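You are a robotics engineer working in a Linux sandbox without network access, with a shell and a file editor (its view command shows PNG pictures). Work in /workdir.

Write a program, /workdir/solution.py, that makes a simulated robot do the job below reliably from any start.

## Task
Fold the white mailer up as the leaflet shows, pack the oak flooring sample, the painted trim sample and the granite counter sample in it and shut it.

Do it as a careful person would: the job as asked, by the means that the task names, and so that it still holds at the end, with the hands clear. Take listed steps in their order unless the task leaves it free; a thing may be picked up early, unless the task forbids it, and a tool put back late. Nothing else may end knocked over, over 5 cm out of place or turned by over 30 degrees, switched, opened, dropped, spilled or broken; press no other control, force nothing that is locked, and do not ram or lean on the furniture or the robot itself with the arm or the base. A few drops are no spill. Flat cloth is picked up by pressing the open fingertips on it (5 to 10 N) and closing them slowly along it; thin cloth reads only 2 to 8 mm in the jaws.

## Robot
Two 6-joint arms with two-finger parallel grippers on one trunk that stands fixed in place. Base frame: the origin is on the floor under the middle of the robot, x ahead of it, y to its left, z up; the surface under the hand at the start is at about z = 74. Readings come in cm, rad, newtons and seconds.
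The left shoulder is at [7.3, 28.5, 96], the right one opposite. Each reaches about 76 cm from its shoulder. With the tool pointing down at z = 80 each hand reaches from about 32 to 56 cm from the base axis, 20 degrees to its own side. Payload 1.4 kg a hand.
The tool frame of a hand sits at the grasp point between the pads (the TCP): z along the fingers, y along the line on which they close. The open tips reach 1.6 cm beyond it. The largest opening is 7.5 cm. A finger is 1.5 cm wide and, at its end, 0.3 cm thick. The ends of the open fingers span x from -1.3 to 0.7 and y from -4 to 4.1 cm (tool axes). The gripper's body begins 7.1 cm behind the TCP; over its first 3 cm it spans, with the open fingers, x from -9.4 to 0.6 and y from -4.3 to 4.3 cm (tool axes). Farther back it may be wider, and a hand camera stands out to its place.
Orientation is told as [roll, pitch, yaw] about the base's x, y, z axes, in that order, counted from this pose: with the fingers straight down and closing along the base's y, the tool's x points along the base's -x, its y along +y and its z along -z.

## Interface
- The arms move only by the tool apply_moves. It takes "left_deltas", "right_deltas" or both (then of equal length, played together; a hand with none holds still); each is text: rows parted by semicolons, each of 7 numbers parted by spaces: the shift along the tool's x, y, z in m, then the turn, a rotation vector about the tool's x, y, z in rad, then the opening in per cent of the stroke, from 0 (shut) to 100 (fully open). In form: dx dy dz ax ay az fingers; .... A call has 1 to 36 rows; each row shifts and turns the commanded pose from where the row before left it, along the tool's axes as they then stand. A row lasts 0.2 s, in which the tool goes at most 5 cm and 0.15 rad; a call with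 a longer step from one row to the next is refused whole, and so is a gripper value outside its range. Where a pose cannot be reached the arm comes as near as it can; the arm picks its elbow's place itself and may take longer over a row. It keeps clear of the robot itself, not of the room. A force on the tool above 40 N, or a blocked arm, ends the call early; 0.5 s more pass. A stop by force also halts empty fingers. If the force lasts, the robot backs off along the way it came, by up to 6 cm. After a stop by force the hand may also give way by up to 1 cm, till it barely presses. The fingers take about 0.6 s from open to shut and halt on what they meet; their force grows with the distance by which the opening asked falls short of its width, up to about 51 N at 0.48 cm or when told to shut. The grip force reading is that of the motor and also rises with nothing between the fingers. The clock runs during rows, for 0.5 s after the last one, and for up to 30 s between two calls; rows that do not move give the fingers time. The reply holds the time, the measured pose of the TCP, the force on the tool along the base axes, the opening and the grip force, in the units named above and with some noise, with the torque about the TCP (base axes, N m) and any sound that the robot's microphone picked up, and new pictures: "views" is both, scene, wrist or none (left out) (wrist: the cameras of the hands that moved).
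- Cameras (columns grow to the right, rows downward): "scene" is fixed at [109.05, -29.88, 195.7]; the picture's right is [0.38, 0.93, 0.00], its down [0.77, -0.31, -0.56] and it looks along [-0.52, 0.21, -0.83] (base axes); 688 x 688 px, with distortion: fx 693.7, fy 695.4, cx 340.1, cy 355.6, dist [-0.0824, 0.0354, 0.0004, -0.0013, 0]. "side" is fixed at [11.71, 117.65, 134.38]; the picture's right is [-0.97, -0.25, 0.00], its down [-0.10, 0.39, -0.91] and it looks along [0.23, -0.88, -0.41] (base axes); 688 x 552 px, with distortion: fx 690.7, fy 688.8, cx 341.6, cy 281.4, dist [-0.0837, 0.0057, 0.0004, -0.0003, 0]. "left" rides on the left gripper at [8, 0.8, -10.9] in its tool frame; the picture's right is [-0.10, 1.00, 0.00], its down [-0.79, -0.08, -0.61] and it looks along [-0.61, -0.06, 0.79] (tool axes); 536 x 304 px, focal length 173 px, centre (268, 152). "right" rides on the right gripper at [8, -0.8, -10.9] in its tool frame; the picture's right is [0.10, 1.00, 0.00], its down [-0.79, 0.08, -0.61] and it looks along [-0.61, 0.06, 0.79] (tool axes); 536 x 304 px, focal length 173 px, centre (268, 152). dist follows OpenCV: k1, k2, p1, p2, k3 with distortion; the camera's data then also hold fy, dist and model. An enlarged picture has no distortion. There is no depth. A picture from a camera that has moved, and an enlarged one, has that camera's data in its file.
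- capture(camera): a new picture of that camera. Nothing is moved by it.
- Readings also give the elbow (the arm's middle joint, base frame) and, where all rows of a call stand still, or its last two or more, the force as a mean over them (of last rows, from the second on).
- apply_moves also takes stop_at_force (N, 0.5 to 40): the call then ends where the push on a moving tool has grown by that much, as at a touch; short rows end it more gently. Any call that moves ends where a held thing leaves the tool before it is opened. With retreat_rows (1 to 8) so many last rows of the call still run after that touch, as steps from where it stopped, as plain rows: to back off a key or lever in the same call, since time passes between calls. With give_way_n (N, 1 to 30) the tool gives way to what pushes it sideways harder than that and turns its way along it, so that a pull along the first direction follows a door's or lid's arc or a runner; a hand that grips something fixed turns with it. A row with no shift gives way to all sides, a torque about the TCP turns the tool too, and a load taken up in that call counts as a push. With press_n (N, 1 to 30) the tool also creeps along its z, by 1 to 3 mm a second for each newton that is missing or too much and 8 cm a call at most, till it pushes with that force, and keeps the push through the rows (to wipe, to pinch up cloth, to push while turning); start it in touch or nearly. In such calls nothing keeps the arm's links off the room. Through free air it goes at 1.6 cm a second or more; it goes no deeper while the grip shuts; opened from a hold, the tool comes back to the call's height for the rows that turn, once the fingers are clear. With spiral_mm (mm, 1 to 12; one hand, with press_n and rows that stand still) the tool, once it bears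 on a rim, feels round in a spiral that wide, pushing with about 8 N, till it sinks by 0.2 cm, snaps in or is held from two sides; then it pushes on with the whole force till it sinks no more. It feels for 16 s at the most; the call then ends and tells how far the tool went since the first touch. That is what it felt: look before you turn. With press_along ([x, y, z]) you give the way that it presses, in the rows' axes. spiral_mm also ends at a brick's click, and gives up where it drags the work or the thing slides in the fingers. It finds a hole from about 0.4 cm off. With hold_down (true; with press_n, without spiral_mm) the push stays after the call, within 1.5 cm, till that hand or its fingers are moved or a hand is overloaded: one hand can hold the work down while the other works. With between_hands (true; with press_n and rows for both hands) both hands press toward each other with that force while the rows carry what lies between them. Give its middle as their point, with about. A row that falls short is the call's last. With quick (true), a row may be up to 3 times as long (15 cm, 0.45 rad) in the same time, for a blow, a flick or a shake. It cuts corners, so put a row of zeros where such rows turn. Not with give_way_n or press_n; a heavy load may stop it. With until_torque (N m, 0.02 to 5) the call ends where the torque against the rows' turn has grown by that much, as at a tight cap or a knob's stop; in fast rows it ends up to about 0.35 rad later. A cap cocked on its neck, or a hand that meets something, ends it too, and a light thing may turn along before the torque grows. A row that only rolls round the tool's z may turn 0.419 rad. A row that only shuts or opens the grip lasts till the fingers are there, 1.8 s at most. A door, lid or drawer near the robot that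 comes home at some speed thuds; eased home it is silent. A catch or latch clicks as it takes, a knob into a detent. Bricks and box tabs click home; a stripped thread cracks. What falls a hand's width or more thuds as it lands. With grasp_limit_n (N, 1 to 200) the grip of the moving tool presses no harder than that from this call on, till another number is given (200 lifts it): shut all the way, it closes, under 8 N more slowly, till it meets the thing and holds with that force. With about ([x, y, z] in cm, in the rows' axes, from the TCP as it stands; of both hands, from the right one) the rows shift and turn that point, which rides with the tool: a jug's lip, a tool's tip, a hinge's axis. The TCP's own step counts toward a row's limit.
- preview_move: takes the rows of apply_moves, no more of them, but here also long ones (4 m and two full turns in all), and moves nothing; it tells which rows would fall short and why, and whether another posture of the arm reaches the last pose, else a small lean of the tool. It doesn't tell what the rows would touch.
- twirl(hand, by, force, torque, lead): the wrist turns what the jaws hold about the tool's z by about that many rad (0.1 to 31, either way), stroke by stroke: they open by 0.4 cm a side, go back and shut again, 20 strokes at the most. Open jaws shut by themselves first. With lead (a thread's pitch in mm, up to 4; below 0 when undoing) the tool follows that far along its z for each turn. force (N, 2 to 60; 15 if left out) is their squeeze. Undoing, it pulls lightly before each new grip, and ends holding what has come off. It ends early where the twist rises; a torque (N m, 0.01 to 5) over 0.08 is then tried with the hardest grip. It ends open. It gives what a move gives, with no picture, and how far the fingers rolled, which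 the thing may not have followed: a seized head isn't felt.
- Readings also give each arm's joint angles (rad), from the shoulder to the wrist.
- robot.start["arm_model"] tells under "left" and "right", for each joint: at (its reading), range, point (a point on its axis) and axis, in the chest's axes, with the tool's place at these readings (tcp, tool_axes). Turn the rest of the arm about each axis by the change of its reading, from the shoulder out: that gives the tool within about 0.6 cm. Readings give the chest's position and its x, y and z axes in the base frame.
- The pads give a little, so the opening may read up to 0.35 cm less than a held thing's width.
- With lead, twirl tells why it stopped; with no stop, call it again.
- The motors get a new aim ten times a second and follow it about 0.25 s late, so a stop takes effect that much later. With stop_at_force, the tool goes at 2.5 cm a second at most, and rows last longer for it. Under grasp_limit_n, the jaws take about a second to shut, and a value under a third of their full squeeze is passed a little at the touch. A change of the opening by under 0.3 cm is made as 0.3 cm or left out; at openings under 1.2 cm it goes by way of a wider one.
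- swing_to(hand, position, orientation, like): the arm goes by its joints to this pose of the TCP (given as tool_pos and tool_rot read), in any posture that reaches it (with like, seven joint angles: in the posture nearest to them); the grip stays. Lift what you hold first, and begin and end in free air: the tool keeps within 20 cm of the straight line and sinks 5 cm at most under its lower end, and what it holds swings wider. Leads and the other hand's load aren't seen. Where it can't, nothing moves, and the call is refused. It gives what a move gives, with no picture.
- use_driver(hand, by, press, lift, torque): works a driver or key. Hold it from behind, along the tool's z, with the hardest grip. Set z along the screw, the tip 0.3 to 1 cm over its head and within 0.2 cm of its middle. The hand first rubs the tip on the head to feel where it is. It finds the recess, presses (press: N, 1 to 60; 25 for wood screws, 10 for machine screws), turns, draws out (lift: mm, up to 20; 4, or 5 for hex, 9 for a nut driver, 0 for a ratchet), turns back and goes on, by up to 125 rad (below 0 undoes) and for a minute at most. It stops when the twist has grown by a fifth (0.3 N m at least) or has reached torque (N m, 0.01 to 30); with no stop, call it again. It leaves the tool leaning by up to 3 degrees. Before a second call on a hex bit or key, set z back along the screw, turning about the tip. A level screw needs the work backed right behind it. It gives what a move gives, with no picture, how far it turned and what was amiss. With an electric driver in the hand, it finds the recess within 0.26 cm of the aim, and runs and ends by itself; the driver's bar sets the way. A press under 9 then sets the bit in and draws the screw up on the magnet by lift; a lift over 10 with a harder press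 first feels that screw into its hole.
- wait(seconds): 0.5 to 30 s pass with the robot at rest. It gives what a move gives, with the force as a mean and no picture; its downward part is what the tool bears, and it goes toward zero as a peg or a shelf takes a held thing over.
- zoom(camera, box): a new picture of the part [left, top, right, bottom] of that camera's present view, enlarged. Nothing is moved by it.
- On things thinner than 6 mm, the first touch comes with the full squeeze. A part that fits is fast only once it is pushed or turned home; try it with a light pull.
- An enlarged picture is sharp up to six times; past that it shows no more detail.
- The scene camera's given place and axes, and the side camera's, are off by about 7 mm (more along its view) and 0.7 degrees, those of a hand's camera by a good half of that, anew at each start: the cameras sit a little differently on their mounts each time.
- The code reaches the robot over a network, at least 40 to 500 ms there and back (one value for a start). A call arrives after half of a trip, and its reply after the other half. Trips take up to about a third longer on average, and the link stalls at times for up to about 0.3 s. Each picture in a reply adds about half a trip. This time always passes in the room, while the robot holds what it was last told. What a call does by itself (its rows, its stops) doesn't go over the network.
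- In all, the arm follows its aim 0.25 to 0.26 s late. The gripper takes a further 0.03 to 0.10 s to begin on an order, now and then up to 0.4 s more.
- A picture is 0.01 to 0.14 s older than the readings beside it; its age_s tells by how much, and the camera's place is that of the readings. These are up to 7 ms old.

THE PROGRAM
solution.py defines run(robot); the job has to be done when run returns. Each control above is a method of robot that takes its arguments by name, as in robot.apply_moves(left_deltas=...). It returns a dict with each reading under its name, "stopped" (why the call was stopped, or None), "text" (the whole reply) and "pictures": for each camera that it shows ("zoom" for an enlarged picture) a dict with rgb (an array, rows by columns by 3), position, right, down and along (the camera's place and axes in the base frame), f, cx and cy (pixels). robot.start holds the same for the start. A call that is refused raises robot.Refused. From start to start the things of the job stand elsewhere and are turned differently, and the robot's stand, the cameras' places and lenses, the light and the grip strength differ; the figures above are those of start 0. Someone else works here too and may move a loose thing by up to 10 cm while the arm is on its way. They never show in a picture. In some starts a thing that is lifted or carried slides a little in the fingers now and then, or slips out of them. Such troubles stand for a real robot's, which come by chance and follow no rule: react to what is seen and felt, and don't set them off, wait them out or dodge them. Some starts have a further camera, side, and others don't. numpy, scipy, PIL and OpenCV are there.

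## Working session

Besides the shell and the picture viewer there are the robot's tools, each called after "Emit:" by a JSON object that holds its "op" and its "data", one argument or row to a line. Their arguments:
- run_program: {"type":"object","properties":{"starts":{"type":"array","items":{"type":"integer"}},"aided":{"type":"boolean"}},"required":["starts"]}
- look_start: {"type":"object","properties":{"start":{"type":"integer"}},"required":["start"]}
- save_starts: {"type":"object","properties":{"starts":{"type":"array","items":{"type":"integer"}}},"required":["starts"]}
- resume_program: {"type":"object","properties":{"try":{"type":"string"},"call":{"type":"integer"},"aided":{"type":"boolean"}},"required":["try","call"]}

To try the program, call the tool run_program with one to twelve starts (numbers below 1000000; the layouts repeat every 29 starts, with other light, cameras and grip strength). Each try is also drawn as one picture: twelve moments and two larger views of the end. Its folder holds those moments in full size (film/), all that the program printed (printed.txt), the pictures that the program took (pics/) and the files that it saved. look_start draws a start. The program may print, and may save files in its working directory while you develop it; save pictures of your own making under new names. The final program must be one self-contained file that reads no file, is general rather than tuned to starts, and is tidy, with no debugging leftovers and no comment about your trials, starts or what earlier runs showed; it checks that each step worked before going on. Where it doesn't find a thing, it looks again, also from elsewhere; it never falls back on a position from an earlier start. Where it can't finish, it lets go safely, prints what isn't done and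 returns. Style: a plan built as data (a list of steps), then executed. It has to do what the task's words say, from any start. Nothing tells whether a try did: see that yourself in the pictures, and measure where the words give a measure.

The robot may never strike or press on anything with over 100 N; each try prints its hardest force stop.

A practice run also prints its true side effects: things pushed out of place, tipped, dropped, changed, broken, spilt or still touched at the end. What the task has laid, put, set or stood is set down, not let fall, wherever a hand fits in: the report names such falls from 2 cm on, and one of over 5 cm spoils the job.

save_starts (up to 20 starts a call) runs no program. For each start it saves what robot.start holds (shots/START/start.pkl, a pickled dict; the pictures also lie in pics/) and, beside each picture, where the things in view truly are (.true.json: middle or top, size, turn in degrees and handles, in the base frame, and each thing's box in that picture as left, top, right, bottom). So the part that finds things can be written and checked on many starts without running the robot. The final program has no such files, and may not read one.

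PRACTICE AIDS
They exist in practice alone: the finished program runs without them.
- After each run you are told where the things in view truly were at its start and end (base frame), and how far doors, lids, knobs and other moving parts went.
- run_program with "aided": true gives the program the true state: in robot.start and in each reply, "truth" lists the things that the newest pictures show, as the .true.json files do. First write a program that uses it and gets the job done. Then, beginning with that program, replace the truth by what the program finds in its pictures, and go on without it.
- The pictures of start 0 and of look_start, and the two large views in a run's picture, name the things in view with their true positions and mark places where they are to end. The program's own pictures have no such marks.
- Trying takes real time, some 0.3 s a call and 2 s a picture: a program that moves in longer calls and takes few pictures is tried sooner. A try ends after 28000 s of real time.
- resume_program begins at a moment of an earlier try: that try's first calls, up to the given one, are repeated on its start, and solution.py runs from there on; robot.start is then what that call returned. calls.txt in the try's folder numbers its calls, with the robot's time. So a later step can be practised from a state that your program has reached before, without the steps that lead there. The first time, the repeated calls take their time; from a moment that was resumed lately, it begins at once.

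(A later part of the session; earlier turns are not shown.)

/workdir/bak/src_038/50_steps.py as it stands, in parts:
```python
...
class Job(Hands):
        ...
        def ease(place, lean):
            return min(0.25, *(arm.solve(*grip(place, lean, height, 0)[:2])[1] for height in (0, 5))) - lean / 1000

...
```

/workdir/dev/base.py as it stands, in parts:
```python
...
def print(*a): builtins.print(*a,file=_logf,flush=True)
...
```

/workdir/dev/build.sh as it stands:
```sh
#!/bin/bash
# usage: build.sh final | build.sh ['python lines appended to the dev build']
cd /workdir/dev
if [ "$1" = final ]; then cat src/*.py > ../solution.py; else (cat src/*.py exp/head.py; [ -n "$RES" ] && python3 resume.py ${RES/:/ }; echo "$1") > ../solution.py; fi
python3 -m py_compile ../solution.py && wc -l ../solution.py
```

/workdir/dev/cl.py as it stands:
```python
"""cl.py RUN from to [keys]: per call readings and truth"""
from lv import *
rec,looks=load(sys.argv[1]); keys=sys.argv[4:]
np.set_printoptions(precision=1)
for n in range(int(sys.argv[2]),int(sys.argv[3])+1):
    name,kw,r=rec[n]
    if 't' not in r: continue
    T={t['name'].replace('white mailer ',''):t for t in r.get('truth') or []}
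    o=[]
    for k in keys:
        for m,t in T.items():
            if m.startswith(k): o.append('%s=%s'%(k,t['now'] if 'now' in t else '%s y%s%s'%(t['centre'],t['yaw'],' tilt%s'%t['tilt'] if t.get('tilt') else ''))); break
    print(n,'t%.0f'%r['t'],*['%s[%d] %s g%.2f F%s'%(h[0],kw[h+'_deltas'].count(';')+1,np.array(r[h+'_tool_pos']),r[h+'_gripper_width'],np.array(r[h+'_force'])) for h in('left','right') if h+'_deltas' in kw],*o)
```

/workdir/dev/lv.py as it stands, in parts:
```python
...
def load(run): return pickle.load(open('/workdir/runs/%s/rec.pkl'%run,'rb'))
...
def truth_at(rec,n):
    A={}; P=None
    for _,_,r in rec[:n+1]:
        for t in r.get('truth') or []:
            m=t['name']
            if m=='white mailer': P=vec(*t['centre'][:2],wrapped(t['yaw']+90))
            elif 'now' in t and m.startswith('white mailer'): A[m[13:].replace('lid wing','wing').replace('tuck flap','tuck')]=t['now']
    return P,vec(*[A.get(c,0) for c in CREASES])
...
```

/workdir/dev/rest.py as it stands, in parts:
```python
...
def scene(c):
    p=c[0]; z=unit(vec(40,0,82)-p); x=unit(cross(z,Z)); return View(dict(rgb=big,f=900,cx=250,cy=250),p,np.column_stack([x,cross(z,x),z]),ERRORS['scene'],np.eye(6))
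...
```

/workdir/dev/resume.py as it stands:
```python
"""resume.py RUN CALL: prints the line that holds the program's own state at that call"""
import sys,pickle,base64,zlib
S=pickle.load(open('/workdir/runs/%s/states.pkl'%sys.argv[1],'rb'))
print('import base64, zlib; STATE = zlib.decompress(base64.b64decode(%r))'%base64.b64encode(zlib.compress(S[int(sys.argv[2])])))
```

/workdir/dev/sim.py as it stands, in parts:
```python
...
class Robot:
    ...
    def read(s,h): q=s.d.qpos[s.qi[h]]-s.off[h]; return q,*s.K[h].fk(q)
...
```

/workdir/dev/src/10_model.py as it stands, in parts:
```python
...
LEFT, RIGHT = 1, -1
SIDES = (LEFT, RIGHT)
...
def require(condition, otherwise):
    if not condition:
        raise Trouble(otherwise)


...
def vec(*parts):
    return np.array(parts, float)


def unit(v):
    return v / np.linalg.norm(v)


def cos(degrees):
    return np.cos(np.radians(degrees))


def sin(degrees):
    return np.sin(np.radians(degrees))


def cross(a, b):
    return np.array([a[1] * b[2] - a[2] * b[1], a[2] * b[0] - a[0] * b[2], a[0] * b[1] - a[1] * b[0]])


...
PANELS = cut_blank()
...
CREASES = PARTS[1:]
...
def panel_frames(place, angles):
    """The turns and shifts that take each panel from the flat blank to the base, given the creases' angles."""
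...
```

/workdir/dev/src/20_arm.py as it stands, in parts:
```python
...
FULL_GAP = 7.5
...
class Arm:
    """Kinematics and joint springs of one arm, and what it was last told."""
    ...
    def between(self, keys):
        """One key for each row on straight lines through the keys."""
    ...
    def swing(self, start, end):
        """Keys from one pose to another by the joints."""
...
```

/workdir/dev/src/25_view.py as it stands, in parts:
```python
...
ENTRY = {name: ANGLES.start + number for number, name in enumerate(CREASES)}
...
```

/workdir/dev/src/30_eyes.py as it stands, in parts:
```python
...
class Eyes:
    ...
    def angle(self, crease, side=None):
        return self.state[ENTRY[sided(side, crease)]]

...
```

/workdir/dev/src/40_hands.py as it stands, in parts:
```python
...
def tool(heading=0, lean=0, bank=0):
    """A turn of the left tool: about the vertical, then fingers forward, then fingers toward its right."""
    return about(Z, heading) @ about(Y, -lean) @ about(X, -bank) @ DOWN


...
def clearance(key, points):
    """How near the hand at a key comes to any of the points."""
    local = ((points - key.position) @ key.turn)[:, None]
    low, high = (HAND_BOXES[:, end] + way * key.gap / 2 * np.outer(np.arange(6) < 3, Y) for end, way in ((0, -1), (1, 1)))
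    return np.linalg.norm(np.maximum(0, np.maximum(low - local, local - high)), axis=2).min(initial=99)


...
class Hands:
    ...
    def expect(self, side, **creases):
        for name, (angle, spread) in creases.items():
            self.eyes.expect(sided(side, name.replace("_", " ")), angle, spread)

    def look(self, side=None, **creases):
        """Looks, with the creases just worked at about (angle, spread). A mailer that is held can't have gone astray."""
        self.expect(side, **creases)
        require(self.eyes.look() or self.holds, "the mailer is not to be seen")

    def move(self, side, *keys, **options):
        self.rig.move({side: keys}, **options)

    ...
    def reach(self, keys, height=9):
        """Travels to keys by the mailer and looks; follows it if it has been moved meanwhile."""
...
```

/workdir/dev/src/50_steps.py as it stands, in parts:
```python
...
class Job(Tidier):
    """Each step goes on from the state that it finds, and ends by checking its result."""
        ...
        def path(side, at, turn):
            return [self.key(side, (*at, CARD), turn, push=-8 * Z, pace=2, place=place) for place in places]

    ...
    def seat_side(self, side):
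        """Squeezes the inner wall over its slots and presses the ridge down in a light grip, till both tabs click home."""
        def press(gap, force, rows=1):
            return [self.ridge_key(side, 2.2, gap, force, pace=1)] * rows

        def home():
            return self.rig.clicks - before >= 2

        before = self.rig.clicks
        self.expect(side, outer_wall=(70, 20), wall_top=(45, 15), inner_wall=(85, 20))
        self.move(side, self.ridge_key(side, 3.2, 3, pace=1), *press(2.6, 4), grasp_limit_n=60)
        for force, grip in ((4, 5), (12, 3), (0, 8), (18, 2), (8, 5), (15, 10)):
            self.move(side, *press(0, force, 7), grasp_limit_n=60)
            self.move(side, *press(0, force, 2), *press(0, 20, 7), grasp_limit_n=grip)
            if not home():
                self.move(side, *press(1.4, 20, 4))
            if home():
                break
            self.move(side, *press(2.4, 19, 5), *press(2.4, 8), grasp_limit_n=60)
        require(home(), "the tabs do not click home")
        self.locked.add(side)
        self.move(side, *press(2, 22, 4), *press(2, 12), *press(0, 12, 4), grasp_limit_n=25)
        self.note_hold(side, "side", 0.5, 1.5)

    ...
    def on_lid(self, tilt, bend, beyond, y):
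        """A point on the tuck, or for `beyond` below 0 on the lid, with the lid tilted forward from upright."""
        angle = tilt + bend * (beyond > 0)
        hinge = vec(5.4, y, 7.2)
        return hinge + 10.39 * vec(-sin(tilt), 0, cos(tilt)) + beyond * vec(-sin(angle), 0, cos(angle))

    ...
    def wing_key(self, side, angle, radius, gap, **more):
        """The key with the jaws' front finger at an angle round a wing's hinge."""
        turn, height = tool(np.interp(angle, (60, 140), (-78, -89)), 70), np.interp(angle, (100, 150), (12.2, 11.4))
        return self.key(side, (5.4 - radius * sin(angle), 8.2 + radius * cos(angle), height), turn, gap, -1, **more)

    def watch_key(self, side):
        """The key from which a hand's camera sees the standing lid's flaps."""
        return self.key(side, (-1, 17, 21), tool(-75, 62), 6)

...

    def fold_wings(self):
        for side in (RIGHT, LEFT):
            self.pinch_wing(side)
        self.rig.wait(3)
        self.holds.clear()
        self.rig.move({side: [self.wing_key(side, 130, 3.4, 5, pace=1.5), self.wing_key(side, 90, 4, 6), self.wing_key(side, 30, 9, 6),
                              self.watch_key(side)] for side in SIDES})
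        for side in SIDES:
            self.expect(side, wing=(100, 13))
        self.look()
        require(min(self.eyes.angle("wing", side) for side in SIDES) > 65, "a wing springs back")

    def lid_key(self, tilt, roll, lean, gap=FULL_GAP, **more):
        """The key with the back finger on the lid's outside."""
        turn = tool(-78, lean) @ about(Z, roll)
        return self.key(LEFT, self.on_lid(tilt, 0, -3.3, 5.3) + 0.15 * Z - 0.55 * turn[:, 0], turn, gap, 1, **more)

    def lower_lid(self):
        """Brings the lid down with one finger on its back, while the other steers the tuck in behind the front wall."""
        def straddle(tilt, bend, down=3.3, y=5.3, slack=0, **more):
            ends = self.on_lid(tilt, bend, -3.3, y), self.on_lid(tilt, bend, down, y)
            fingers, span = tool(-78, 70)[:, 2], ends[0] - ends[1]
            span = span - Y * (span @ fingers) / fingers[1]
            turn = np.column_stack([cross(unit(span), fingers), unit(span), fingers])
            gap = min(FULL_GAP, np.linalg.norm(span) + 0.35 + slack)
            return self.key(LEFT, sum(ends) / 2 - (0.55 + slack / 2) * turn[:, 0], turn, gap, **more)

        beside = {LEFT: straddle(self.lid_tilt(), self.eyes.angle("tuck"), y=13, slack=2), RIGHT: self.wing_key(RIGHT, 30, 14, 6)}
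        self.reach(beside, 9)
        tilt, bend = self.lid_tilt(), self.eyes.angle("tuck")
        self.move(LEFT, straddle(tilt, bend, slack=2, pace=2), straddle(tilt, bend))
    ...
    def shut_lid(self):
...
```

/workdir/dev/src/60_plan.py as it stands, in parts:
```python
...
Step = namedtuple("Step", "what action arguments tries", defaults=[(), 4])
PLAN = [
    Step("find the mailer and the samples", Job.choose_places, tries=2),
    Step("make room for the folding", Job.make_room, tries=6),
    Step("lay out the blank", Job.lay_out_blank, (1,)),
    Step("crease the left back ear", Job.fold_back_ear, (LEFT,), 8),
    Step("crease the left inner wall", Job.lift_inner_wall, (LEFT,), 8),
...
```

```bash
cd /workdir/dev; cut -c1-250 ../runs/041_start17/log.txt
```

```text
== shut the lid call 0 t455
  L0 c4 t460 reach<exp q0.79 [38.5  0.3 -4.4] d [-0.1 -0.9 -1.4]
start rw=103.6@0 lid=-1.2@0 tuck=80.3@0 -0.43671397251586797
in rw=103.5@0 lw=99.7@0 lid=-0.5@0 tuck=80.3@0
  goal 75 rw=68.5@0 lid=-0.5@0 [ 0.5  0.6 -1. ] -> rw=83.9@0 lid=-0.5@0 [38.6, 1.2, 74.1]
  goal 60 rw=56.6@0 lid=-0.5@0 [ 1.2  0.5 -2.5] -> rw=83.2@0 lid=-0.5@0 [38.6, 1.2, 74.1]
  goal 45 rw=41.4@0 lid=-0.9@0 [-0.8  0.1 -0.4] -> rw=72.5@0 lid=-0.8@0 [38.7, 1.2, 74.1]
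  goal 30 rw=28.6@0 lid=-1.2@0 [-1.4  0.8 -1.3] -> rw=59.8@0 lid=-1.2@0 [38.7, 1.1, 74.1]
  goal 15 rw=15.8@0 lid=-1.2@0 [-1.3  0.3 -0.4] -> rw=46.9@0 lid=-1.2@0 [38.7, 1.1, 74.1]
  L1 c21 t496 exp q0.82 [38.6  0.3 -2.7] d [-0.1 -0.8 -0.7] rw=102(47)
  L2 c25 t503 reach<exp q0.83 [39.8 -1.8 -2.1] d [-0.2 -0.8 -1.1] rw=49(47)
  L3 c29 t506 reach<exp q0.84 [39.8 -1.8 -2.1] d [-0.2 -0.8 -1.1]
start lw=99.9@0 lid=-1.4@0 tuck=81.6@0 0.17956416527568209
in lw=99.7@0 rw=47.0@0 lid=0.6@0 tuck=81.5@0
  goal 75 lw=67.5@0 lid=0.5@0 [ 0.8 -1.2 -1.5] -> lw=80.2@0 lid=0.3@0 [39.9, -1.0, 74.1]
  goal 60 lw=54.1@0 lid=0.2@0 [-0.6 -0.8 -1.3] -> lw=79.9@0 lid=0.1@0 [39.9, -0.9, 74.1]
  goal 45 lw=40.8@0 lid=-0.5@0 [-1.7 -0.7  0.8] -> lw=71.9@0 lid=-0.4@0 [40.0, -0.9, 74.1]
  goal 30 lw=26.6@0 lid=-0.6@0 [-1.7 -0.5 -0.2] -> lw=57.7@0 lid=-0.5@0 [40.0, -0.9, 74.1]
  goal 15 lw=13.6@0 lid=-0.6@0 [-1.7  0.3  0. ] -> lw=44.8@0 lid=-0.5@0 [40.0, -0.9, 74.1]
  L4 c46 t542 exp q0.80 [39.8 -1.7 -4. ] d [-0.2 -0.8 -1. ] lw=45(45)
  L5 c50 t547 reach<lower_lid q0.88 [ 40.9  -1.6 -11. ] d [-0.1 -1.  -2. ] lw=41(24)
  L6 c54 t549 reach<lower_lid q0.74 [ 40.9  -1.5 -11.4] d [-0.1 -0.9 -2.4]
  L7 c59 t554 lower_lid<shut_lid q0.83 [40.7 -1.5 -9.6] d [-0.1 -0.9 -1.6] lid=18(18) tuck=123(124) lw=31(24)
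  L8 c63 t557 lower_lid<shut_lid q0.70 [39.6 -1.  -3.8] d [-0.2 -0.6 -0.8] lid=39(19) tuck=101(141) rw=26(46)
  L9 c67 t560 lower_lid<shut_lid q0.61 [37.6 -0.1  4.7] d [-0.2  0.3 -1.3] lid=33(17)
     call 68 stopped in row 6 (left hand): the held thing left the tool; the commanded pose is now the measured one
  L10 c72 t564 lower_lid<shut_lid q0.67 [34.7 -1.1  7. ] d [-0.2 -0.8 -1. ] lid=43(22) tuck=109(156)
  L11 c76 t567 lower_lid<shut_lid q0.63 [33.2 -1.4 12.7] d [-0.2 -0.8 -1.3] lid=74(25) tuck=122(152) lw=3(35) rw=10(39)
  L12 c80 t569 lower_lid<shut_lid q0.58 [31.6 -1.9 18.5] d [-0.1 -0.7 -1.5]
     call 81 left hand out of reach, approached as far as the arm can: row 6 (row 6: the arm would meet the robot's body; short by 0.5 cm and 0.087 rad)|stopped in row 6 (left hand): the arm was blocked (hand on s
  TROUBLE stopped in row 6 (left hand): the arm was blocked (hand on something outside); the commanded pose is now the measured one @ exp>shut_lid>lower_lid>move>move call 81 | l tip [-0.2  4.2 13. ] gap 5.59 F [ 0.1 -0.8  2.9] | r tip [-0.3 21.7 12.
GAVE UP
END t572 calls 81
```

```bash
cd /workdir/dev
grep -h -E "out of reach" ../runs/0[23]*/log.txt ../runs/0[23]*/printed.txt 2>/dev/null | cut -c1-260 | sort | uniq -c | sort -rn | head -20; ls ../runs | sed 's/_start.*//' | uniq -c | tail -15; python3 - <<'E'
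from lv import *
import glob
np.set_printoptions(precision=1)
for run in ['041_start17']+[p.split('/')[-1] for p in sorted(glob.glob('/workdir/runs/040_start*'))]:
    rec,looks=load(run)
    for i,L in enumerate(looks):
        if L['tag'] in('fold_wings','reach<exp','reach<lower_lid'):
            P,A=truth_at(rec,L['call']); print(run,i,L['tag'],[(round(L['state'][ENTRY[c]],1),A[CREASES.index(c)]) for c in('left wing','right wing')])
E
```

```text
      1 Could not make room for the folding: the granite counter sample is out of reach. Not done: make room for the folding; lay out the blank; crease the left back ear; crease the left inner wall; crease the right back ear; crease the right inner wall; stand the fro
      1   TROUBLE the granite counter sample is out of reach @ make_room>shift>drag call 32 | l tip [-3.3 11.7 23.9] gap 7.50 F [ 0.2  1.5 -1.5] | r tip [14.4 27.4 24.5] gap 7.47 F [-5.1 -1.5 -3.3]
      1   TROUBLE the granite counter sample is out of reach @ make_room>shift>drag call 29 | l tip [-3.3 11.7 23.9] gap 7.50 F [ 0.2  1.5 -1.5] | r tip [14.4 27.4 24.5] gap 7.47 F [-5.1 -1.5 -3.3]
      1   TROUBLE the granite counter sample is out of reach @ make_room>shift>drag call 25 | l tip [-3.3 11.7 23.9] gap 7.50 F [-0.3  0.8 -0.2] | r tip [14.1 27.8 15.4] gap 7.47 F [-0.6 -0.2 -2.3]
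      1   TROUBLE the granite counter sample is out of reach @ make_room>shift>drag call 21 | l tip [-3.3 11.7 23.8] gap 7.50 F [-0.7  0.8 -0.8] | r tip [13.6 28.3  6.3] gap 7.47 F [ 0.2 -0.3  1.3]
      1    call 99 left hand out of reach, approached as far as the arm can: row 12 (row 12: the arm would meet the robot's body; short by 2.0 cm and 0.0 rad)
      1    call 26 left hand out of reach, approached as far as the arm can: row 2 (row 2: the arm would meet the robot's body; short by 2.6 cm and 0.087 rad)
      1    call 26 left hand out of reach, approached as far as the arm can: row 1 (row 1: the arm would meet the robot's body; short by 1.7 cm and 0.052 rad)
      1    call 210 right hand out of reach, approached as far as the arm can: row 2 (row 2: the arm would meet the other arm; short by 0.8 cm and 0.0 rad)
      1    call 181 right hand out of reach, approached as far as the arm can: row 5 (row 5: the arm would meet the robot's body; short by 2.0 cm and 0.0 rad)|stops so far: 3, the hardest at 40 N
      1    call 179 right hand out of reach, approached as far as the arm can: row 1 (row 1: the arm would meet the robot's body; short by 0.5 cm and 0.0 rad)|stops so far: 3, the hardest at 40 N
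      1    call 173 right hand out of reach, approached as far as the arm can: row 5 (row 5: the arm would meet the robot's body; short by 0.4 cm and 0.0 rad)|stops so far: 3, the hardest at 40 N|stopped in row 5 (right hand): the arm was blocked (ar
      1    call 170 left hand out of reach, approached as far as the arm can: row 1 (row 1: the arm would meet the other arm; short by 2.3 cm and 0.07 rad)
      1    call 169 right hand out of reach, approached as far as the arm can: row 4 (row 4: the arm would meet the robot's body; short by 2.5 cm and 0.0 rad)|stops so far: 2, the hardest at 40 N|stopped in row 4 (right hand): the arm was blocked (ar
      1    call 169 right hand out of reach, approached as far as the arm can: row 1 (row 1: the arm would meet the other arm; short by 1.3 cm and 0.035 rad)
      1    call 165 right hand out of reach, approached as far as the arm can: row 17 (row 17: the arm would meet the robot's body; short by 2.0 cm and 0.0 rad)|stops so far: 1, the hardest at 40 N
      1    call 144 right hand out of reach, approached as far as the arm can: row 1 (row 1: the arm would meet the robot's body; short by 1.6 cm and 0.017 rad)|stops so far: 1, the hardest at 40 N
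      1 027
      1 028
      1 029
      1 030
      1 031
      1 032
      1 033
      1 034
      1 035
      1 036
      1 037
      6 038
     12 039
     12 040
      1 041
041_start17 0 reach<exp [(np.float64(99.4), np.float64(99.7)), (np.float64(104.3), np.float64(103.6))]
041_start17 2 reach<exp [(np.float64(99.5), np.float64(99.9)), (np.float64(48.7), np.float64(46.9))]
041_start17 3 reach<exp [(np.float64(100.1), np.float64(99.9)), (np.float64(48.6), np.float64(46.9))]
041_start17 5 reach<lower_lid [(np.float64(40.7), np.float64(24.0)), (np.float64(49.3), np.float64(47.4))]
041_start17 6 reach<lower_lid [(np.float64(36.7), np.float64(24.0)), (np.float64(48.7), np.float64(47.4))]
040_start11 59 fold_wings [(np.float64(94.3), np.float64(99.4)), (np.float64(93.7), np.float64(103.6))]
040_start11 60 reach<lower_lid [(np.float64(95.3), np.float64(99.4)), (np.float64(95.7), np.float64(103.6))]
040_start12 64 fold_wings [(np.float64(100.0), np.float64(99.3)), (np.float64(103.0), np.float64(103.6))]
040_start12 65 reach<lower_lid [(np.float64(99.7), np.float64(99.3)), (np.float64(103.0), np.float64(103.6))]
040_start13 59 fold_wings [(np.float64(102.3), np.float64(100.0)), (np.float64(103.0), np.float64(103.6))]
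040_start13 60 reach<lower_lid [(np.float64(101.0), np.float64(100.0)), (np.float64(102.9), np.float64(103.6))]
040_start17 55 fold_wings [(np.float64(100.5), np.float64(99.8)), (np.float64(102.9), np.float64(103.5))]
040_start17 56 reach<lower_lid [(np.float64(100.0), np.float64(99.8)), (np.float64(103.4), np.float64(103.5))]
040_start2 60 fold_wings [(np.float64(102.0), np.float64(100.5)), (np.float64(102.9), np.float64(103.6))]
040_start2 61 reach<lower_lid [(np.float64(102.6), np.float64(100.5)), (np.float64(103.1), np.float64(103.6))]
040_start22 64 fold_wings [(np.float64(101.6), np.float64(100.0)), (np.float64(105.2), np.float64(103.6))]
040_start22 65 reach<lower_lid [(np.float64(99.7), np.float64(100.0)), (np.float64(103.0), np.float64(103.6))]
040_start26 58 fold_wings [(np.float64(102.7), np.float64(100.1)), (np.float64(101.3), np.float64(103.6))]
040_start26 59 reach<lower_lid [(np.float64(101.0), np.float64(100.1)), (np.float64(100.6), np.float64(103.6))]
040_start4 57 fold_wings [(np.float64(100.7), np.float64(99.5)), (np.float64(104.7), np.float64(103.6))]
040_start4 58 reach<lower_lid [(np.float64(99.7), np.float64(99.5)), (np.float64(104.2), np.float64(103.6))]
040_start6 57 fold_wings [(np.float64(106.5), np.float64(100.3)), (np.float64(106.7), np.float64(103.6))]
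040_start6 58 reach<lower_lid [(np.float64(105.8), np.float64(100.3)), (np.float64(104.3), np.float64(103.6))]
040_start7 57 fold_wings [(np.float64(101.8), np.float64(99.0)), (np.float64(95.2), np.float64(103.6))]
040_start7 58 reach<lower_lid [(np.float64(98.9), np.float64(99.0)), (np.float64(95.9), np.float64(103.6))]
040_start8 64 fold_wings [(np.float64(103.5), np.float64(100.4)), (np.float64(102.5), np.float64(103.6))]
040_start8 65 reach<lower_lid [(np.float64(102.6), np.float64(100.4)), (np.float64(102.8), np.float64(103.6))]
```

```bash
cd /workdir/dev; python3 - <<'E'
p='src/50_steps.py'; s=open(p).read()
s=s.replace('''        require(min(self.eyes.angle("wing", side) for side in SIDES) > 65, "a wing springs back")
''','''        require(min(self.eyes.angle("wing", side) for side in SIDES) > 65, "a wing springs back")
        self.square_wings()

    def square_wings(self):
        """Draws the over-bent wings back by their free edges; the creases' friction leaves them where they are put."""
        def key(side, angle, back=0, pace=1):
            turn, edge = tool(-20, 70), vec(5.4 - 6.05 * sin(angle), 8.2 + 6.05 * cos(angle), 12.8)
            return self.key(side, edge - 1.2 * Y + (1.7 - back) * turn[:, 2], turn, pace=pace)

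        self.reach({side: key(side, 110, 4.3) for side in SIDES}, 0)
        for goal in 3 * self.attempt + vec(96, 93, 90):
            bent = [side for side in SIDES if self.eyes.angle("wing", side) > 97]
            if bent:
                self.rig.move({side: [key(side, 110), *[key(side, goal, pace=0.5)] * 3, key(side, 110), key(side, 110, 4.3, 2)]
                               for side in bent})
                for side in bent:
                    self.expect(side, wing=(96, 5))
                self.look()
        require(min(self.eyes.angle("wing", side) for side in SIDES) > 87, "a wing stands out too far")
''')
open(p,'w').write(s)
E
cat > exp/w2.py <<'E'
def exp(self):
    self.square_wings()
    self.shut_lid()
PLAN[-1] = Step("shut the lid", exp, tries=1)
E
RES=040_start17:311 ./build.sh "$(cat exp/w2.py)"; python3 - <<'E'
import sys; sys.path.insert(0,'/workdir')
from vlib import *
for place in (vec(38,0,0),vec(38.5,-6,-5),vec(38,6,0)):
  for side in SIDES:
    a=Arm.__new__(Arm); a.side,a.base=side,vec(6,30*side,96)
    H=Job.__new__(Job); H.arms={side:a}; H.eyes=type('E',(),dict(place=place))
    def key(side, angle, back=0, pace=1):
        turn, edge = tool(-20, 70), vec(5.4 - 6.05 * sin(angle), 8.2 + 6.05 * cos(angle), 12.8)
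        return H.key(side, edge - 1.2 * Y + (1.7 - back) * turn[:, 2], turn, pace=pace)
    A={c:0 for c in CREASES}
    for c in CREASES: A[c]=103 if 'wing' in c else 0 if c=='lid' else 80 if c=='tuck' else 90
    R,T=panel_frames(place,[A[c] for c in CREASES])
    pts=np.vstack([np.vstack(np.linspace(P.outline,np.roll(P.outline,1,0),12))@R[i].T+T[i] for i,P in enumerate(PANELS.values())])
    k=key(side,110,4.3); w=H.watch_key(side)
    print(place,side,'ease',round(H.ease(side,k),1),round(H.ease(side,key(side,110)),1),'path',[round(clearance(q,pts),1) for q in a.swing(w,k)])
    e=H.wing_key(side,30,14,6)
    print('    to lid',[round(clearance(q,pts),1) for q in a.swing(k,e)])
E
```

```text
1926 ../solution.pyTraceback (most recent call last):
  File "<stdin>", line 6, in <module>
NameError: name 'Job' is not defined
```

```bash
cd /workdir/dev; head -20 vlib.py; cat > full.py <<'E'
import glob
exec(''.join(open(p).read() for p in sorted(glob.glob('/workdir/dev/src/*.py'))))
np.set_printoptions(suppress=True, precision=1, linewidth=250)
def bare(place):
    H=Job.__new__(Job); H.arms={}; H.attempt=0; H.holds={}
    for side in SIDES:
        a=Arm.__new__(Arm); a.side,a.base=side,vec(6,30*side,96); H.arms[side]=a
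    H.eyes=type('E',(),dict(place=place)); return H
def cloud(place,A):
    R,T=panel_frames(place,[A[c] for c in CREASES])
    return np.vstack([np.vstack(np.linspace(P.outline,np.roll(P.outline,1,0),12))@R[i].T+T[i] for i,P in enumerate(PANELS.values())])
E
python3 - <<'E'
from full import *
for place in (vec(38,0,0),vec(38.5,-6,-5),vec(38,6,0)):
  for side in SIDES:
    H=bare(place); a=H.arms[side]
    def key(side, angle, back=0, pace=1):
        turn, edge = tool(-20, 70), vec(5.4 - 6.05 * sin(angle), 8.2 + 6.05 * cos(angle), 12.8)
        return H.key(side, edge - 1.2 * Y + (1.7 - back) * turn[:, 2], turn, pace=pace)
    pts=cloud(place,{c:103 if 'wing' in c else 0 if c=='lid' else 80 if c=='tuck' else 90 for c in CREASES})
    k=key(side,110,4.3); w=H.watch_key(side)
    print(place,side,'ease',round(H.ease(side,k),1),round(H.ease(side,key(side,110)),1),'path',np.array([clearance(q,pts) for q in a.swing(w,k)]))
    e=H.wing_key(side,30,14,6)
    print('    to lid',np.array([clearance(q,pts) for q in a.swing(k,e)]))
E
```

```text
import sys,os,time,glob,pickle,json; sys.path.insert(0,'/workdir/dev')
def log(*a): print(*a)
exec(''.join(open('/workdir/dev/src/'+f).read() for f in('10_model.py','20_arm.py','25_view.py','30_eyes.py','40_hands.py','45_samples.py')))
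np.set_printoptions(suppress=True,precision=2,linewidth=200)
def looks(run):
    """(index, last reply, pictures, true place, true angles) at each look"""
    rec=pickle.load(open('/workdir/runs/%s/rec.pkl'%run,'rb')); A={n:0. for n in CREASES}; out=[]; last=None; P={}
    st='/workdir/runs/%s/states.pkl'%run
    if not rec[0][3] and os.path.exists(st): S=pickle.load(open(st,'rb')); A.update(S[min(S)][2])
    Zs=sorted(glob.glob('/workdir/runs/%s/pics/*_zoom.json'%run)); nz=sum(n=='zoom' for n,*_ in rec); Zs=Zs[len(Zs)-nz:]
    for i,(n,kw,r,pics) in enumerate(rec):
        if 't' in r: last=r; P={}
        for t in r.get('truth') or []:
            m=t['name']
            if m=='white mailer': tilt=t.get('tilt') or 0; place=vec(*t['centre'][:2],wrapped(t['yaw']+90))
            elif 'now' in t and m.startswith('white mailer'): A[m[13:].replace('lid wing','wing').replace('tuck flap','tuck')]=t['now']
        for c,p in pics.items(): P[c]={**p,'rgb':cv2.imdecode(p['rgb'],1)}
        if n=='zoom':
            f=Zs.pop(0); P['zoom']={k:np.array(v) if isinstance(v,list) else v for k,v in json.load(open(f)).items()}; P['zoom']['rgb']=cv2.imread(f[:-4]+'png')[...,::-1].copy()
            if 'left' in P and 'right' in P: out.append((i,last,P,place,dict(A)))
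[38.  0.  0.] 1 ease 0.6 0.6 path [7.8 6.4 5.5 4.2 3.  2.3 1.6 0.8 0.1 0.  0.  0.  0.1 1.3]
    to lid [ 0.1  0.   0.   0.   0.   0.3  0.3  0.8  1.7  2.5  3.3  4.1  4.9  5.7  6.7  7.9  9.2 10.5 11.8]
[38.  0.  0.] -1 ease 0.6 0.6 path [7.8 6.4 5.5 4.2 3.  2.3 1.6 0.8 0.1 0.  0.  0.  0.1 1.3]
    to lid [ 0.1  0.   0.   0.   0.   0.3  0.3  0.8  1.7  2.5  3.3  4.1  4.9  5.7  6.7  7.9  9.2 10.5 11.8]
[38.5 -6.  -5. ] 1 ease 1.1 1.1 path [7.5 5.8 4.6 3.3 1.9 1.1 0.4 0.  0.  0.  0.1 1.3]
    to lid [ 0.   0.   0.   0.   0.   0.9  1.5  2.2  3.1  4.3  5.6  7.   8.6 10.2 11.8]
[38.5 -6.  -5. ] -1 ease 0.5 0.5 path [8.  6.9 6.3 5.1 4.2 3.7 2.5 1.5 0.7 0.1 0.  0.  0.  0.  0.1 1.3]
    to lid [ 0.2  0.   0.   0.   0.   0.   0.   0.2  0.8  1.4  1.8  2.5  3.4  4.3  5.2  5.8  6.5  7.3  8.3  9.4 10.7 11.8]
[38.  6.  0.] 1 ease 0.6 0.6 path [8.  7.  6.4 5.4 4.6 4.  2.6 1.6 0.8 0.3 0.1 0.  0.  0.  0.  0.1 1.3]
    to lid [ 0.2  0.   0.   0.   0.   0.   0.   0.   0.4  1.1  1.4  1.9  2.7  3.5  4.4  5.1  5.7  6.4  7.3  8.3  9.5 10.7 11.8]
[38.  6.  0.] -1 ease 0.6 0.6 path [7.4 5.5 4.  2.9 1.3 0.3 0.  0.  0.  0.1 1.3]
    to lid [ 0.   0.   0.   0.   0.   0.8  1.9  3.1  4.2  5.5  6.9  8.6 10.2 11.8]
```

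```bash
cd /workdir/dev; python3 - <<'E'
p='src/50_steps.py'; s=open(p).read()
s=s.replace('''        self.reach({side: key(side, 110, 4.3) for side in SIDES}, 0)
''','''        aside = {side: self.key(side, (-3.5, 12, 15), tool(-45, 68)) for side in SIDES}
        self.rig.move({side: [aside[side], key(side, 110, 4.3, 2)] for side in SIDES})
        self.look()
''')
s=s.replace('''        require(min(self.eyes.angle("wing", side) for side in SIDES) > 87, "a wing stands out too far")
''','''        self.rig.move({side: [aside[side]] for side in SIDES})
        require(min(self.eyes.angle("wing", side) for side in SIDES) > 87, "a wing stands out too far")
''')
open(p,'w').write(s)
E
python3 - <<'E'
from full import *
for place in (vec(38,0,0),vec(38.5,-6,-5),vec(38,6,0)):
  for side in SIDES:
    H=bare(place); a=H.arms[side]
    def key(side, angle, back=0, pace=1):
        turn, edge = tool(-20, 70), vec(5.4 - 6.05 * sin(angle), 8.2 + 6.05 * cos(angle), 12.8)
        return H.key(side, edge - 1.2 * Y + (1.7 - back) * turn[:, 2], turn, pace=pace)
    pts=cloud(place,{c:103 if 'wing' in c else 0 if c=='lid' else 80 if c=='tuck' else 90 for c in CREASES})
    k=key(side,110,4.3,2); a.key=H.watch_key(side); aside=H.key(side, (-3.5, 12, 15), tool(-45, 68))
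    rows=a.between([aside,k])
    print(place,side,'ease',round(H.ease(side,*rows),1),'path',np.array([clearance(q,pts) for q in rows]))
    e=H.wing_key(side,30,14,6)
    print('    to lid',np.array([clearance(q,pts) for q in a.swing(aside,e)]))
    if side==LEFT:
        H.eyes.angle=lambda n,s=None: {'back wall':90,'lid':0}[n]
        def straddle(tilt, bend, down=3.3, y=5.3, slack=0, **more):
            self=H
            ends = self.on_lid(tilt, bend, -3.3, y), self.on_lid(tilt, bend, down, y)
            fingers, span = tool(-78, 70)[:, 2], ends[0] - ends[1]
            span = span - Y * (span @ fingers) / fingers[1]
            turn = np.column_stack([cross(unit(span), fingers), unit(span), fingers])
            gap = min(FULL_GAP, np.linalg.norm(span) + 0.35 + slack)
            return self.key(LEFT, sum(ends) / 2 - (0.55 + slack / 2) * turn[:, 0], turn, gap, **more)
        print('    to straddle',np.array([clearance(q,pts) for q in a.swing(aside,straddle(0,80,y=13,slack=2))]))
E
RES=040_start17:311 ./build.sh "$(cat exp/w2.py)"
```

```text
[38.  0.  0.] 1 ease 0.6 path [8.1 6.9 5.9 5.2 4.9 3.7 2.8 1.8 1.3]
    to lid [ 5.1  5.5  5.9  6.3  6.8  7.5  8.4  9.5 10.6 11.8]
    to straddle [3.7 2.8 2.  1.4 1.2 1.8 2.6 3.9]
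[38.  0.  0.] -1 ease 0.6 path [8.1 6.9 5.9 5.2 4.9 3.7 2.8 1.8 1.3]
    to lid [ 5.1  5.5  5.9  6.3  6.8  7.5  8.4  9.5 10.6 11.8]
[38.5 -6.  -5. ] 1 ease 1.1 path [8.1 6.9 5.9 5.2 4.9 3.7 2.8 1.8 1.3]
    to lid [ 5.1  5.4  6.   6.5  7.2  8.1  9.2 10.5 11.8]
    to straddle [3.7 2.7 1.9 1.3 1.1 1.7 2.5 3.9]
[38.5 -6.  -5. ] -1 ease -0.1 path [8.1 6.9 5.9 5.2 4.9 3.7 2.8 1.8 1.3]
    to lid [ 5.2  5.7  6.1  6.4  6.8  7.4  8.1  8.9  9.8 10.8 11.8]
[38.  6.  0.] 1 ease -0.0 path [8.1 6.9 5.9 5.2 4.9 3.7 2.8 1.8 1.3]
    to lid [ 5.2  5.8  6.3  6.7  7.3  8.   8.8  9.7 10.8 11.8]
    to straddle [3.9 3.1 2.4 2.  2.  2.4 3.  3.9]
[38.  6.  0.] -1 ease 0.6 path [8.1 6.9 5.9 5.2 4.9 3.7 2.8 1.8 1.3]
    to lid [ 5.1  5.5  6.1  6.8  7.7  8.9 10.3 11.8]
1929 ../solution.py
```

```bash
cd /workdir/dev; sed -i 's/self.rig.move({side: \[aside\[side\]\] for side in SIDES})/self.rig.move({side: [aside[side], self.watch_key(side)] for side in SIDES})/' src/50_steps.py; RES=040_start17:311 ./build.sh "$(cat exp/w2.py)"
```

```text
1929 ../solution.py
```

Emit:
{"op": "resume_program", "data": {
  "try": "040_start17",
  "call": 311,
  "aided": true
}}

```text
start 17: the program ran to its end; ended at 502 s after 41 calls; force stops 0; side effects: none; picture: runs/042_start17/film.png
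truly, at the start (base frame, cm): white mailer middle [42.9, -3.2, 74.1], turned -88.0 degrees; oak flooring sample middle [37.0, 31.7, 74.8], turned -17.0 degrees; white mailer inside top [43.3, -3.2, 74.3], turned -88.0 degrees; painted trim sample middle [42.6, -41.2, 74.8], turned -92.0 degrees; granite counter sample middle [56.5, -27.8, 74.8], turned -4.0 degrees; white mailer left front ear middle [33.6, 7.8, 74.1], turned to -0.0 degrees (shut 90.0, open 0.0); white mailer front wall middle [34.0, -3.6, 74.1], turned to 0.0 degrees (shut 90.0, open 0.0); white mailer left outer wall middle [42.3, 9.7, 74.1], turned to -0.0 degrees (shut 90.0, open 0.0); white mailer left wall top middle [42.1, 13.6, 74.1], turned to 0.0 degrees (shut 90.0, open 0.0); white mailer left inner wall middle [42.0, 17.4, 74.1], turned to 0.0 degrees (shut 90.0, open 0.0); white mailer right front ear middle [34.6, -15.0, 74.1], turned to -0.0 degrees (shut 90.0, open 0.0); white mailer left back ear middle [51.2, 8.6, 74.1], turned to 0.0 degrees (shut 90.0, open 0.0); white mailer back wall middle [51.8, -2.8, 74.1], turned to -0.0 degrees (shut 90.0, open 0.0); white mailer right outer wall middle [43.4, -16.1, 74.1], turned to -0.0 degrees (shut 90.0, open 0.0); white mailer right wall top middle [43.6, -20.0, 74.1], turned to 0.0 degrees (shut 90.0, open 0.0); white mailer right back ear middle [52.2, -14.2, 74.1], turned to 0.0 degrees (shut 90.0, open 0.0)
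truly, at the end (base frame, cm): white mailer middle [39.5, 0.8, 74.1], turned -95.0 degrees; granite counter sample middle [39.7, 0.9, 78.3], turned 88.0 degrees; white mailer right wall top middle [38.8, -8.2, 81.3], turned to 81.7 degrees (shut 90.0, open 0.0); white mailer left wall top middle [40.3, 9.8, 81.3], turned to 90.2 degrees (shut 90.0, open 0.0); white mailer left front ear middle [37.3, 10.0, 77.6], turned to 89.5 degrees (shut 90.0, open 0.0); white mailer right outer wall middle [38.8, -8.5, 77.7], turned to 89.7 degrees (shut 90.0, open 0.0); white mailer right inner wall middle [38.8, -7.8, 77.9], turned to 97.7 degrees (shut 90.0, open 0.0); white mailer left outer wall middle [40.3, 10.1, 77.7], turned to 89.6 degrees (shut 90.0, open 0.0); white mailer right lid wing middle [39.1, -7.0, 78.4], turned to 97.9 degrees (shut 90.0, open 0.0); white mailer left inner wall middle [40.3, 9.4, 77.8], turned to 89.2 degrees (shut 90.0, open 0.0); white mailer left lid wing middle [40.4, 8.6, 78.4], turned to 97.6 degrees (shut 90.0, open 0.0); white mailer front wall middle [34.1, 1.2, 77.7], turned to 89.3 degrees (shut 90.0, open 0.0); white mailer tuck flap middle [34.4, 1.2, 77.6], turned to 88.2 degrees (shut 90.0, open 0.0); white mailer lid middle [39.6, 0.8, 81.0], turned to 91.5 degrees (shut 90.0, open 0.0); white mailer back wall middle [44.9, 0.4, 77.7], turned to 91.0 degrees (shut 90.0, open 0.0)
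truly, parts that move: white mailer left front ear turns from 90 (shut) to 0 (open) degrees: -0 at the start, -0 to 89.5 on the way, 89.5 at the end; white mailer front wall turns from 90 (shut) to 0 (open) degrees: 0 at the start, 0 to 89.5 on the way, 89.3 at the end; white mailer left outer wall turns from 90 (shut) to 0 (open) degrees: -0 at the start, -0 to 89.6 on the way, 89.6 at the end; white mailer left wall top turns from 90 (shut) to 0 (open) degrees: 0 at the start, 0 to 90.3 on the way, 90.2 at the end; white mailer left inner wall turns from 90 (shut) to 0 (open) degrees: 0 at the start, 0 to 89.2 on the way, 89.2 at the end; white mailer right front ear turns from 90 (shut) to 0 (open) degrees: -0 at the start, -0 to 89.5 on the way, 89.5 at the end; white mailer left back ear turns from 90 (shut) to 0 (open) degrees: 0 at the start, 0 to 0 on the way, 0 at the end; white mailer back wall turns from 90 (shut) to 0 (open) degrees: -0 at the start, -0 to 91.1 on the way, 91 at the end
```

```bash
cd /workdir/dev; cut -c1-250 ../runs/042_start17/log.txt; python3 cl.py 042_start17 1 16 "left lid wing" "right lid wing" lid
```

```text
== shut the lid call 0 t455
  L0 c4 t458 square_wings<exp q0.85 [38.3  0.3 -5. ] d [-0.2 -0.8 -1. ]
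  L1 c8 t462 square_wings<exp q0.84 [38.3  0.3 -5. ] d [-0.2 -0.8 -1. ]
  L2 c12 t466 square_wings<exp q0.86 [38.3  0.3 -5. ] d [-0.2 -0.8 -1. ]
  L3 c16 t472 square_wings<exp q0.85 [38.3  0.3 -5. ] d [-0.2 -0.8 -1. ]
  L4 c21 t478 reach<lower_lid q0.79 [38.3  0.4 -5.2] d [-0.2 -0.7 -1.2]
  L5 c26 t483 lower_lid<shut_lid q0.84 [38.1  0.3 -3.9] d [-0.3 -0.8 -0.9] lid=26(26) tuck=112(112)
     call 27 stopped in row 5 (left hand): the held thing left the tool; the commanded pose is now the measured one
  L6 c31 t487 lower_lid<shut_lid q0.84 [38.4 -0.  -4.2] d [-0.2 -1.  -1.2] lid=51(52)
  L7 c35 t490 lower_lid<shut_lid q0.83 [39.1 -0.1 -4.9] d [-0.2 -0.9 -0.9] lid=70(72)
  L8 c41 t501 shut_lid<exp q0.84 [39.3 -0.1 -5.9] d [-0.2 -0.9 -0.9] lid=88(92) tuck=97(88)
END t501 calls 41
1 t458 l[9] [35.6  7.1 88. ] g0.00 F[-2.   4.7  2.2] r[9] [33.4 -4.  88.8] g0.00 F[ 1.4  0.8 -0.3] left lid wing=99.8 right lid wing=103.5 lid=-1.3
5 t462 l[15] [35.2  7.2 88.1] g0.00 F[ 1.5 -2.4 -2.5] r[15] [33.3 -3.9 88.7] g0.00 F[ 2.3  1.1 -2. ] left lid wing=99.8 right lid wing=103.5 lid=-1.3
9 t466 l[16] [35.3  7.5 88.2] g0.00 F[ 3.  -2.  -0.4] r[16] [33.4 -4.  88.7] g0.00 F[ 2.5  1.6 -2.3] left lid wing=99.4 right lid wing=101.9 lid=-1.3
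13 t472 l[18] [35.5  7.3 88. ] g0.00 F[ 1.6 -2.1 -0.2] r[18] [33.4 -3.9 88.8] g0.00 F[ 2.8  2.9 -2.6] left lid wing=97.6 right lid wing=98.0 lid=-1.3
```

```bash
cd /workdir/dev; python3 - <<'E'
p='src/50_steps.py'; s=open(p).read()
s=s.replace('edge - 1.2 * Y + (1.7 - back)','edge - 0.75 * Y + (1.7 - back)')
s=s.replace('vec(96, 93, 90)','vec(94, 91, 88, 85)').replace('self.eyes.angle("wing", side) > 97]','self.eyes.angle("wing", side) > 96]')
s=s.replace('key(side, 110, 4.3, 2)','key(side, 114, 4.3, 2)').replace('[key(side, 110), *[key(side, goal, pace=0.5)] * 3, key(side, 110),','[key(side, 114), *[key(side, goal, pace=0.6)] * 3, key(side, 114),')
s=s.replace('*press(0, 20, 7), grasp_limit_n=grip)','*press(0, 27, 7), grasp_limit_n=grip)').replace('self.move(side, *press(1.4, 20, 4))','self.move(side, *press(1.4, 27, 4))')
s=s.replace('*press(2, 22, 4), *press(2, 12)','*press(2, 27, 4), *press(2, 12)')
open(p,'w').write(s)
E
grep -n "press(" src/50_steps.py; ls ../shots | head -50; ls ../shots/19 ../shots/19/pics; python3 - <<'E'
import json,glob
for f in glob.glob('/workdir/shots/19/pics/*scene.true.json'):
    for t in json.load(open(f)):
        if 'mailer ' not in t['name']: print(t['name'],t.get('centre'),t.get('size'),t.get('yaw'))
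E
```

```text
224:        def press(gap, force, rows=1):
232:        self.move(side, self.ridge_key(side, 3.2, 3, pace=1), *press(2.6, 4), grasp_limit_n=60)
234:            self.move(side, *press(0, force, 7), grasp_limit_n=60)
235:            self.move(side, *press(0, force, 2), *press(0, 27, 7), grasp_limit_n=grip)
237:                self.move(side, *press(1.4, 27, 4))
240:            self.move(side, *press(2.4, 19, 5), *press(2.4, 8), grasp_limit_n=60)
243:        self.move(side, *press(2, 27, 4), *press(2, 12), *press(0, 12, 4), grasp_limit_n=25)
0
1
10
11
12
13
14
15
16
17
18
19
2
20
21
22
23
24
25
26
27
28
29
3
30
4
5
6
7
8
9
../shots/19:
pics
start.pkl

../shots/19/pics:
000_left.json
000_left.png
000_left.true.json
000_right.json
000_right.png
000_right.true.json
000_scene.json
000_scene.png
000_scene.true.json
000_side.json
000_side.png
000_side.true.jsonTraceback (most recent call last):
  File "<stdin>", line 4, in <module>
TypeError: string indices must be integers, not 'str'
```

```bash
cd /workdir/dev; python3 - <<'E'
import json,glob,cv2,numpy as np
seen=set()
for f in glob.glob('/workdir/shots/19/pics/*.true.json'):
    J=json.load(open(f)); L=[v for v in J.values() if isinstance(v,list)][0]
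    for t in L:
        if 'mailer ' not in t['name'] and t['name'] not in seen: seen.add(t['name']); print(t['name'],t.get('centre'),t.get('size'),t.get('yaw'))
a=cv2.imread('/workdir/shots/19/pics/000_scene.png'); b=cv2.imread('/workdir/shots/19/pics/000_side.png'); b=cv2.resize(b,(858,688))
cv2.imwrite('/workdir/pics/m.png',np.hstack([a,b]))
E
cat fs.py | head -20; sed -n 1,30p pre.py
```

```text
white mailer [36.2, -24.5, 74.1] [18.6, 10.8, 0.3] -137.0
oak flooring sample [70.8, -20.5, 74.8] [10.0, 5.4, 1.6] -148.0
painted trim sample [38.5, -55.9, 74.8] [9.0, 5.4, 1.6] -26.0
granite counter sample [8.7, -46.8, 74.8] [7.6, 5.0, 1.6] -77.0
"""fs.py DIR L#: views of a look and their table maps"""
from lv import *
d=sys.argv[1] if sys.argv[1][0]=='/' else '/workdir/runs/'+sys.argv[1]
rec,looks=pickle.load(open(d+'/rec.pkl','rb')); ims=[]
for k in sys.argv[3:]:
    L=looks[int(k)]; E=eyes_of(L); ims+=draw(E.views,L['state'],'L'+k)
    for v in E.views:
        c,w=v.table(L['state'],0.65*THICKNESS); own,wood=likeness(c,sys.argv[2]),likeness(c,'wood'); e=(own-wood)/(own+wood+.1)
        im=np.uint8(np.dstack([np.minimum(w/8,1)*255,np.clip(e,0,1)*255*(w>0),np.clip(-e,0,1)*160*(w>0)]))[::-1,::-1][20:172,16:284]
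        ims.append(cv2.resize(im,(536,304),interpolation=0))
sheet(ims)
"""pre-flight: runs the built solution.py on the stand-in with a layout. usage: [N=lines] [FILM=s] pre.py START"""
import sys,os,pickle,time; sys.path.insert(0,'/workdir/dev'); import sim, numpy as np, lay
s=int(sys.argv[1]); d='/tmp/pre%d'%s; os.makedirs(d,exist_ok=True); os.chdir(d); os.system('rm -f %s/*'%d)
p,S=lay.layout(s); r=sim.Robot(box=p,samples={n:q for n,(q,_) in S.items()},edge=lay.EDGE[s],crease=1.3,pics=True,err=1.,seed=s)
r.every=float(os.environ.get('FILM',0)); t=time.time()
g={'__name__':'sol'}; exec(open('/workdir/solution.py').read(),g); g['run'](r)
os.system('cut -c1-190 log.txt | tail -%s'%os.environ.get('N','12')); print(r.near,'%.0fs'%(time.time()-t)); print({k:(round(v),r.when[k]) for k,v in r.hits.items() if v>1 and not any(w in k[0] for w in('pad','blade'))})
if r.film: r.sheet(cols=6,size=320,film=r.film[::1+len(r.film)//37])
```

View /workdir/pics/m.png

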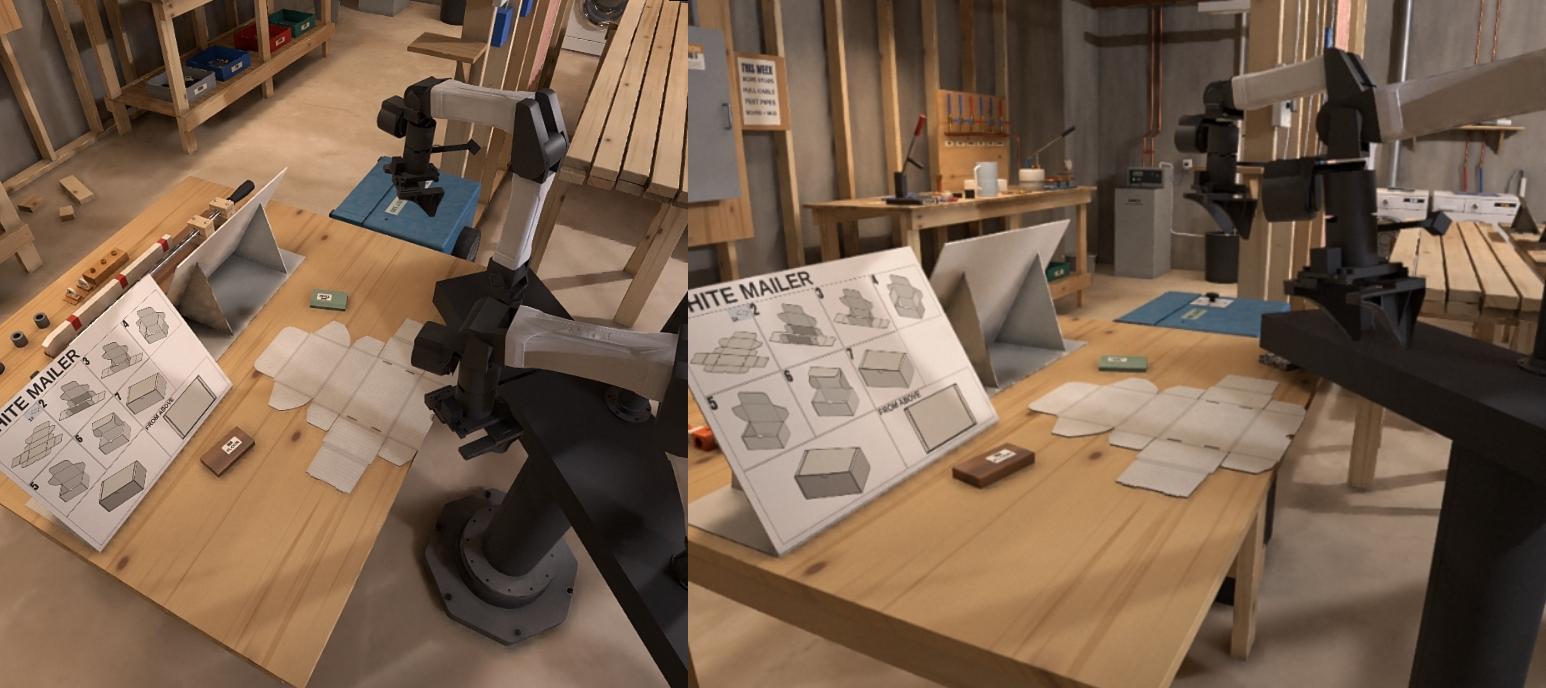

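```bash
cd /workdir/dev; ./build.sh 'TRIES=5'; cp -r src ../bak/src_043
```

```text
1925 ../solution.py
```

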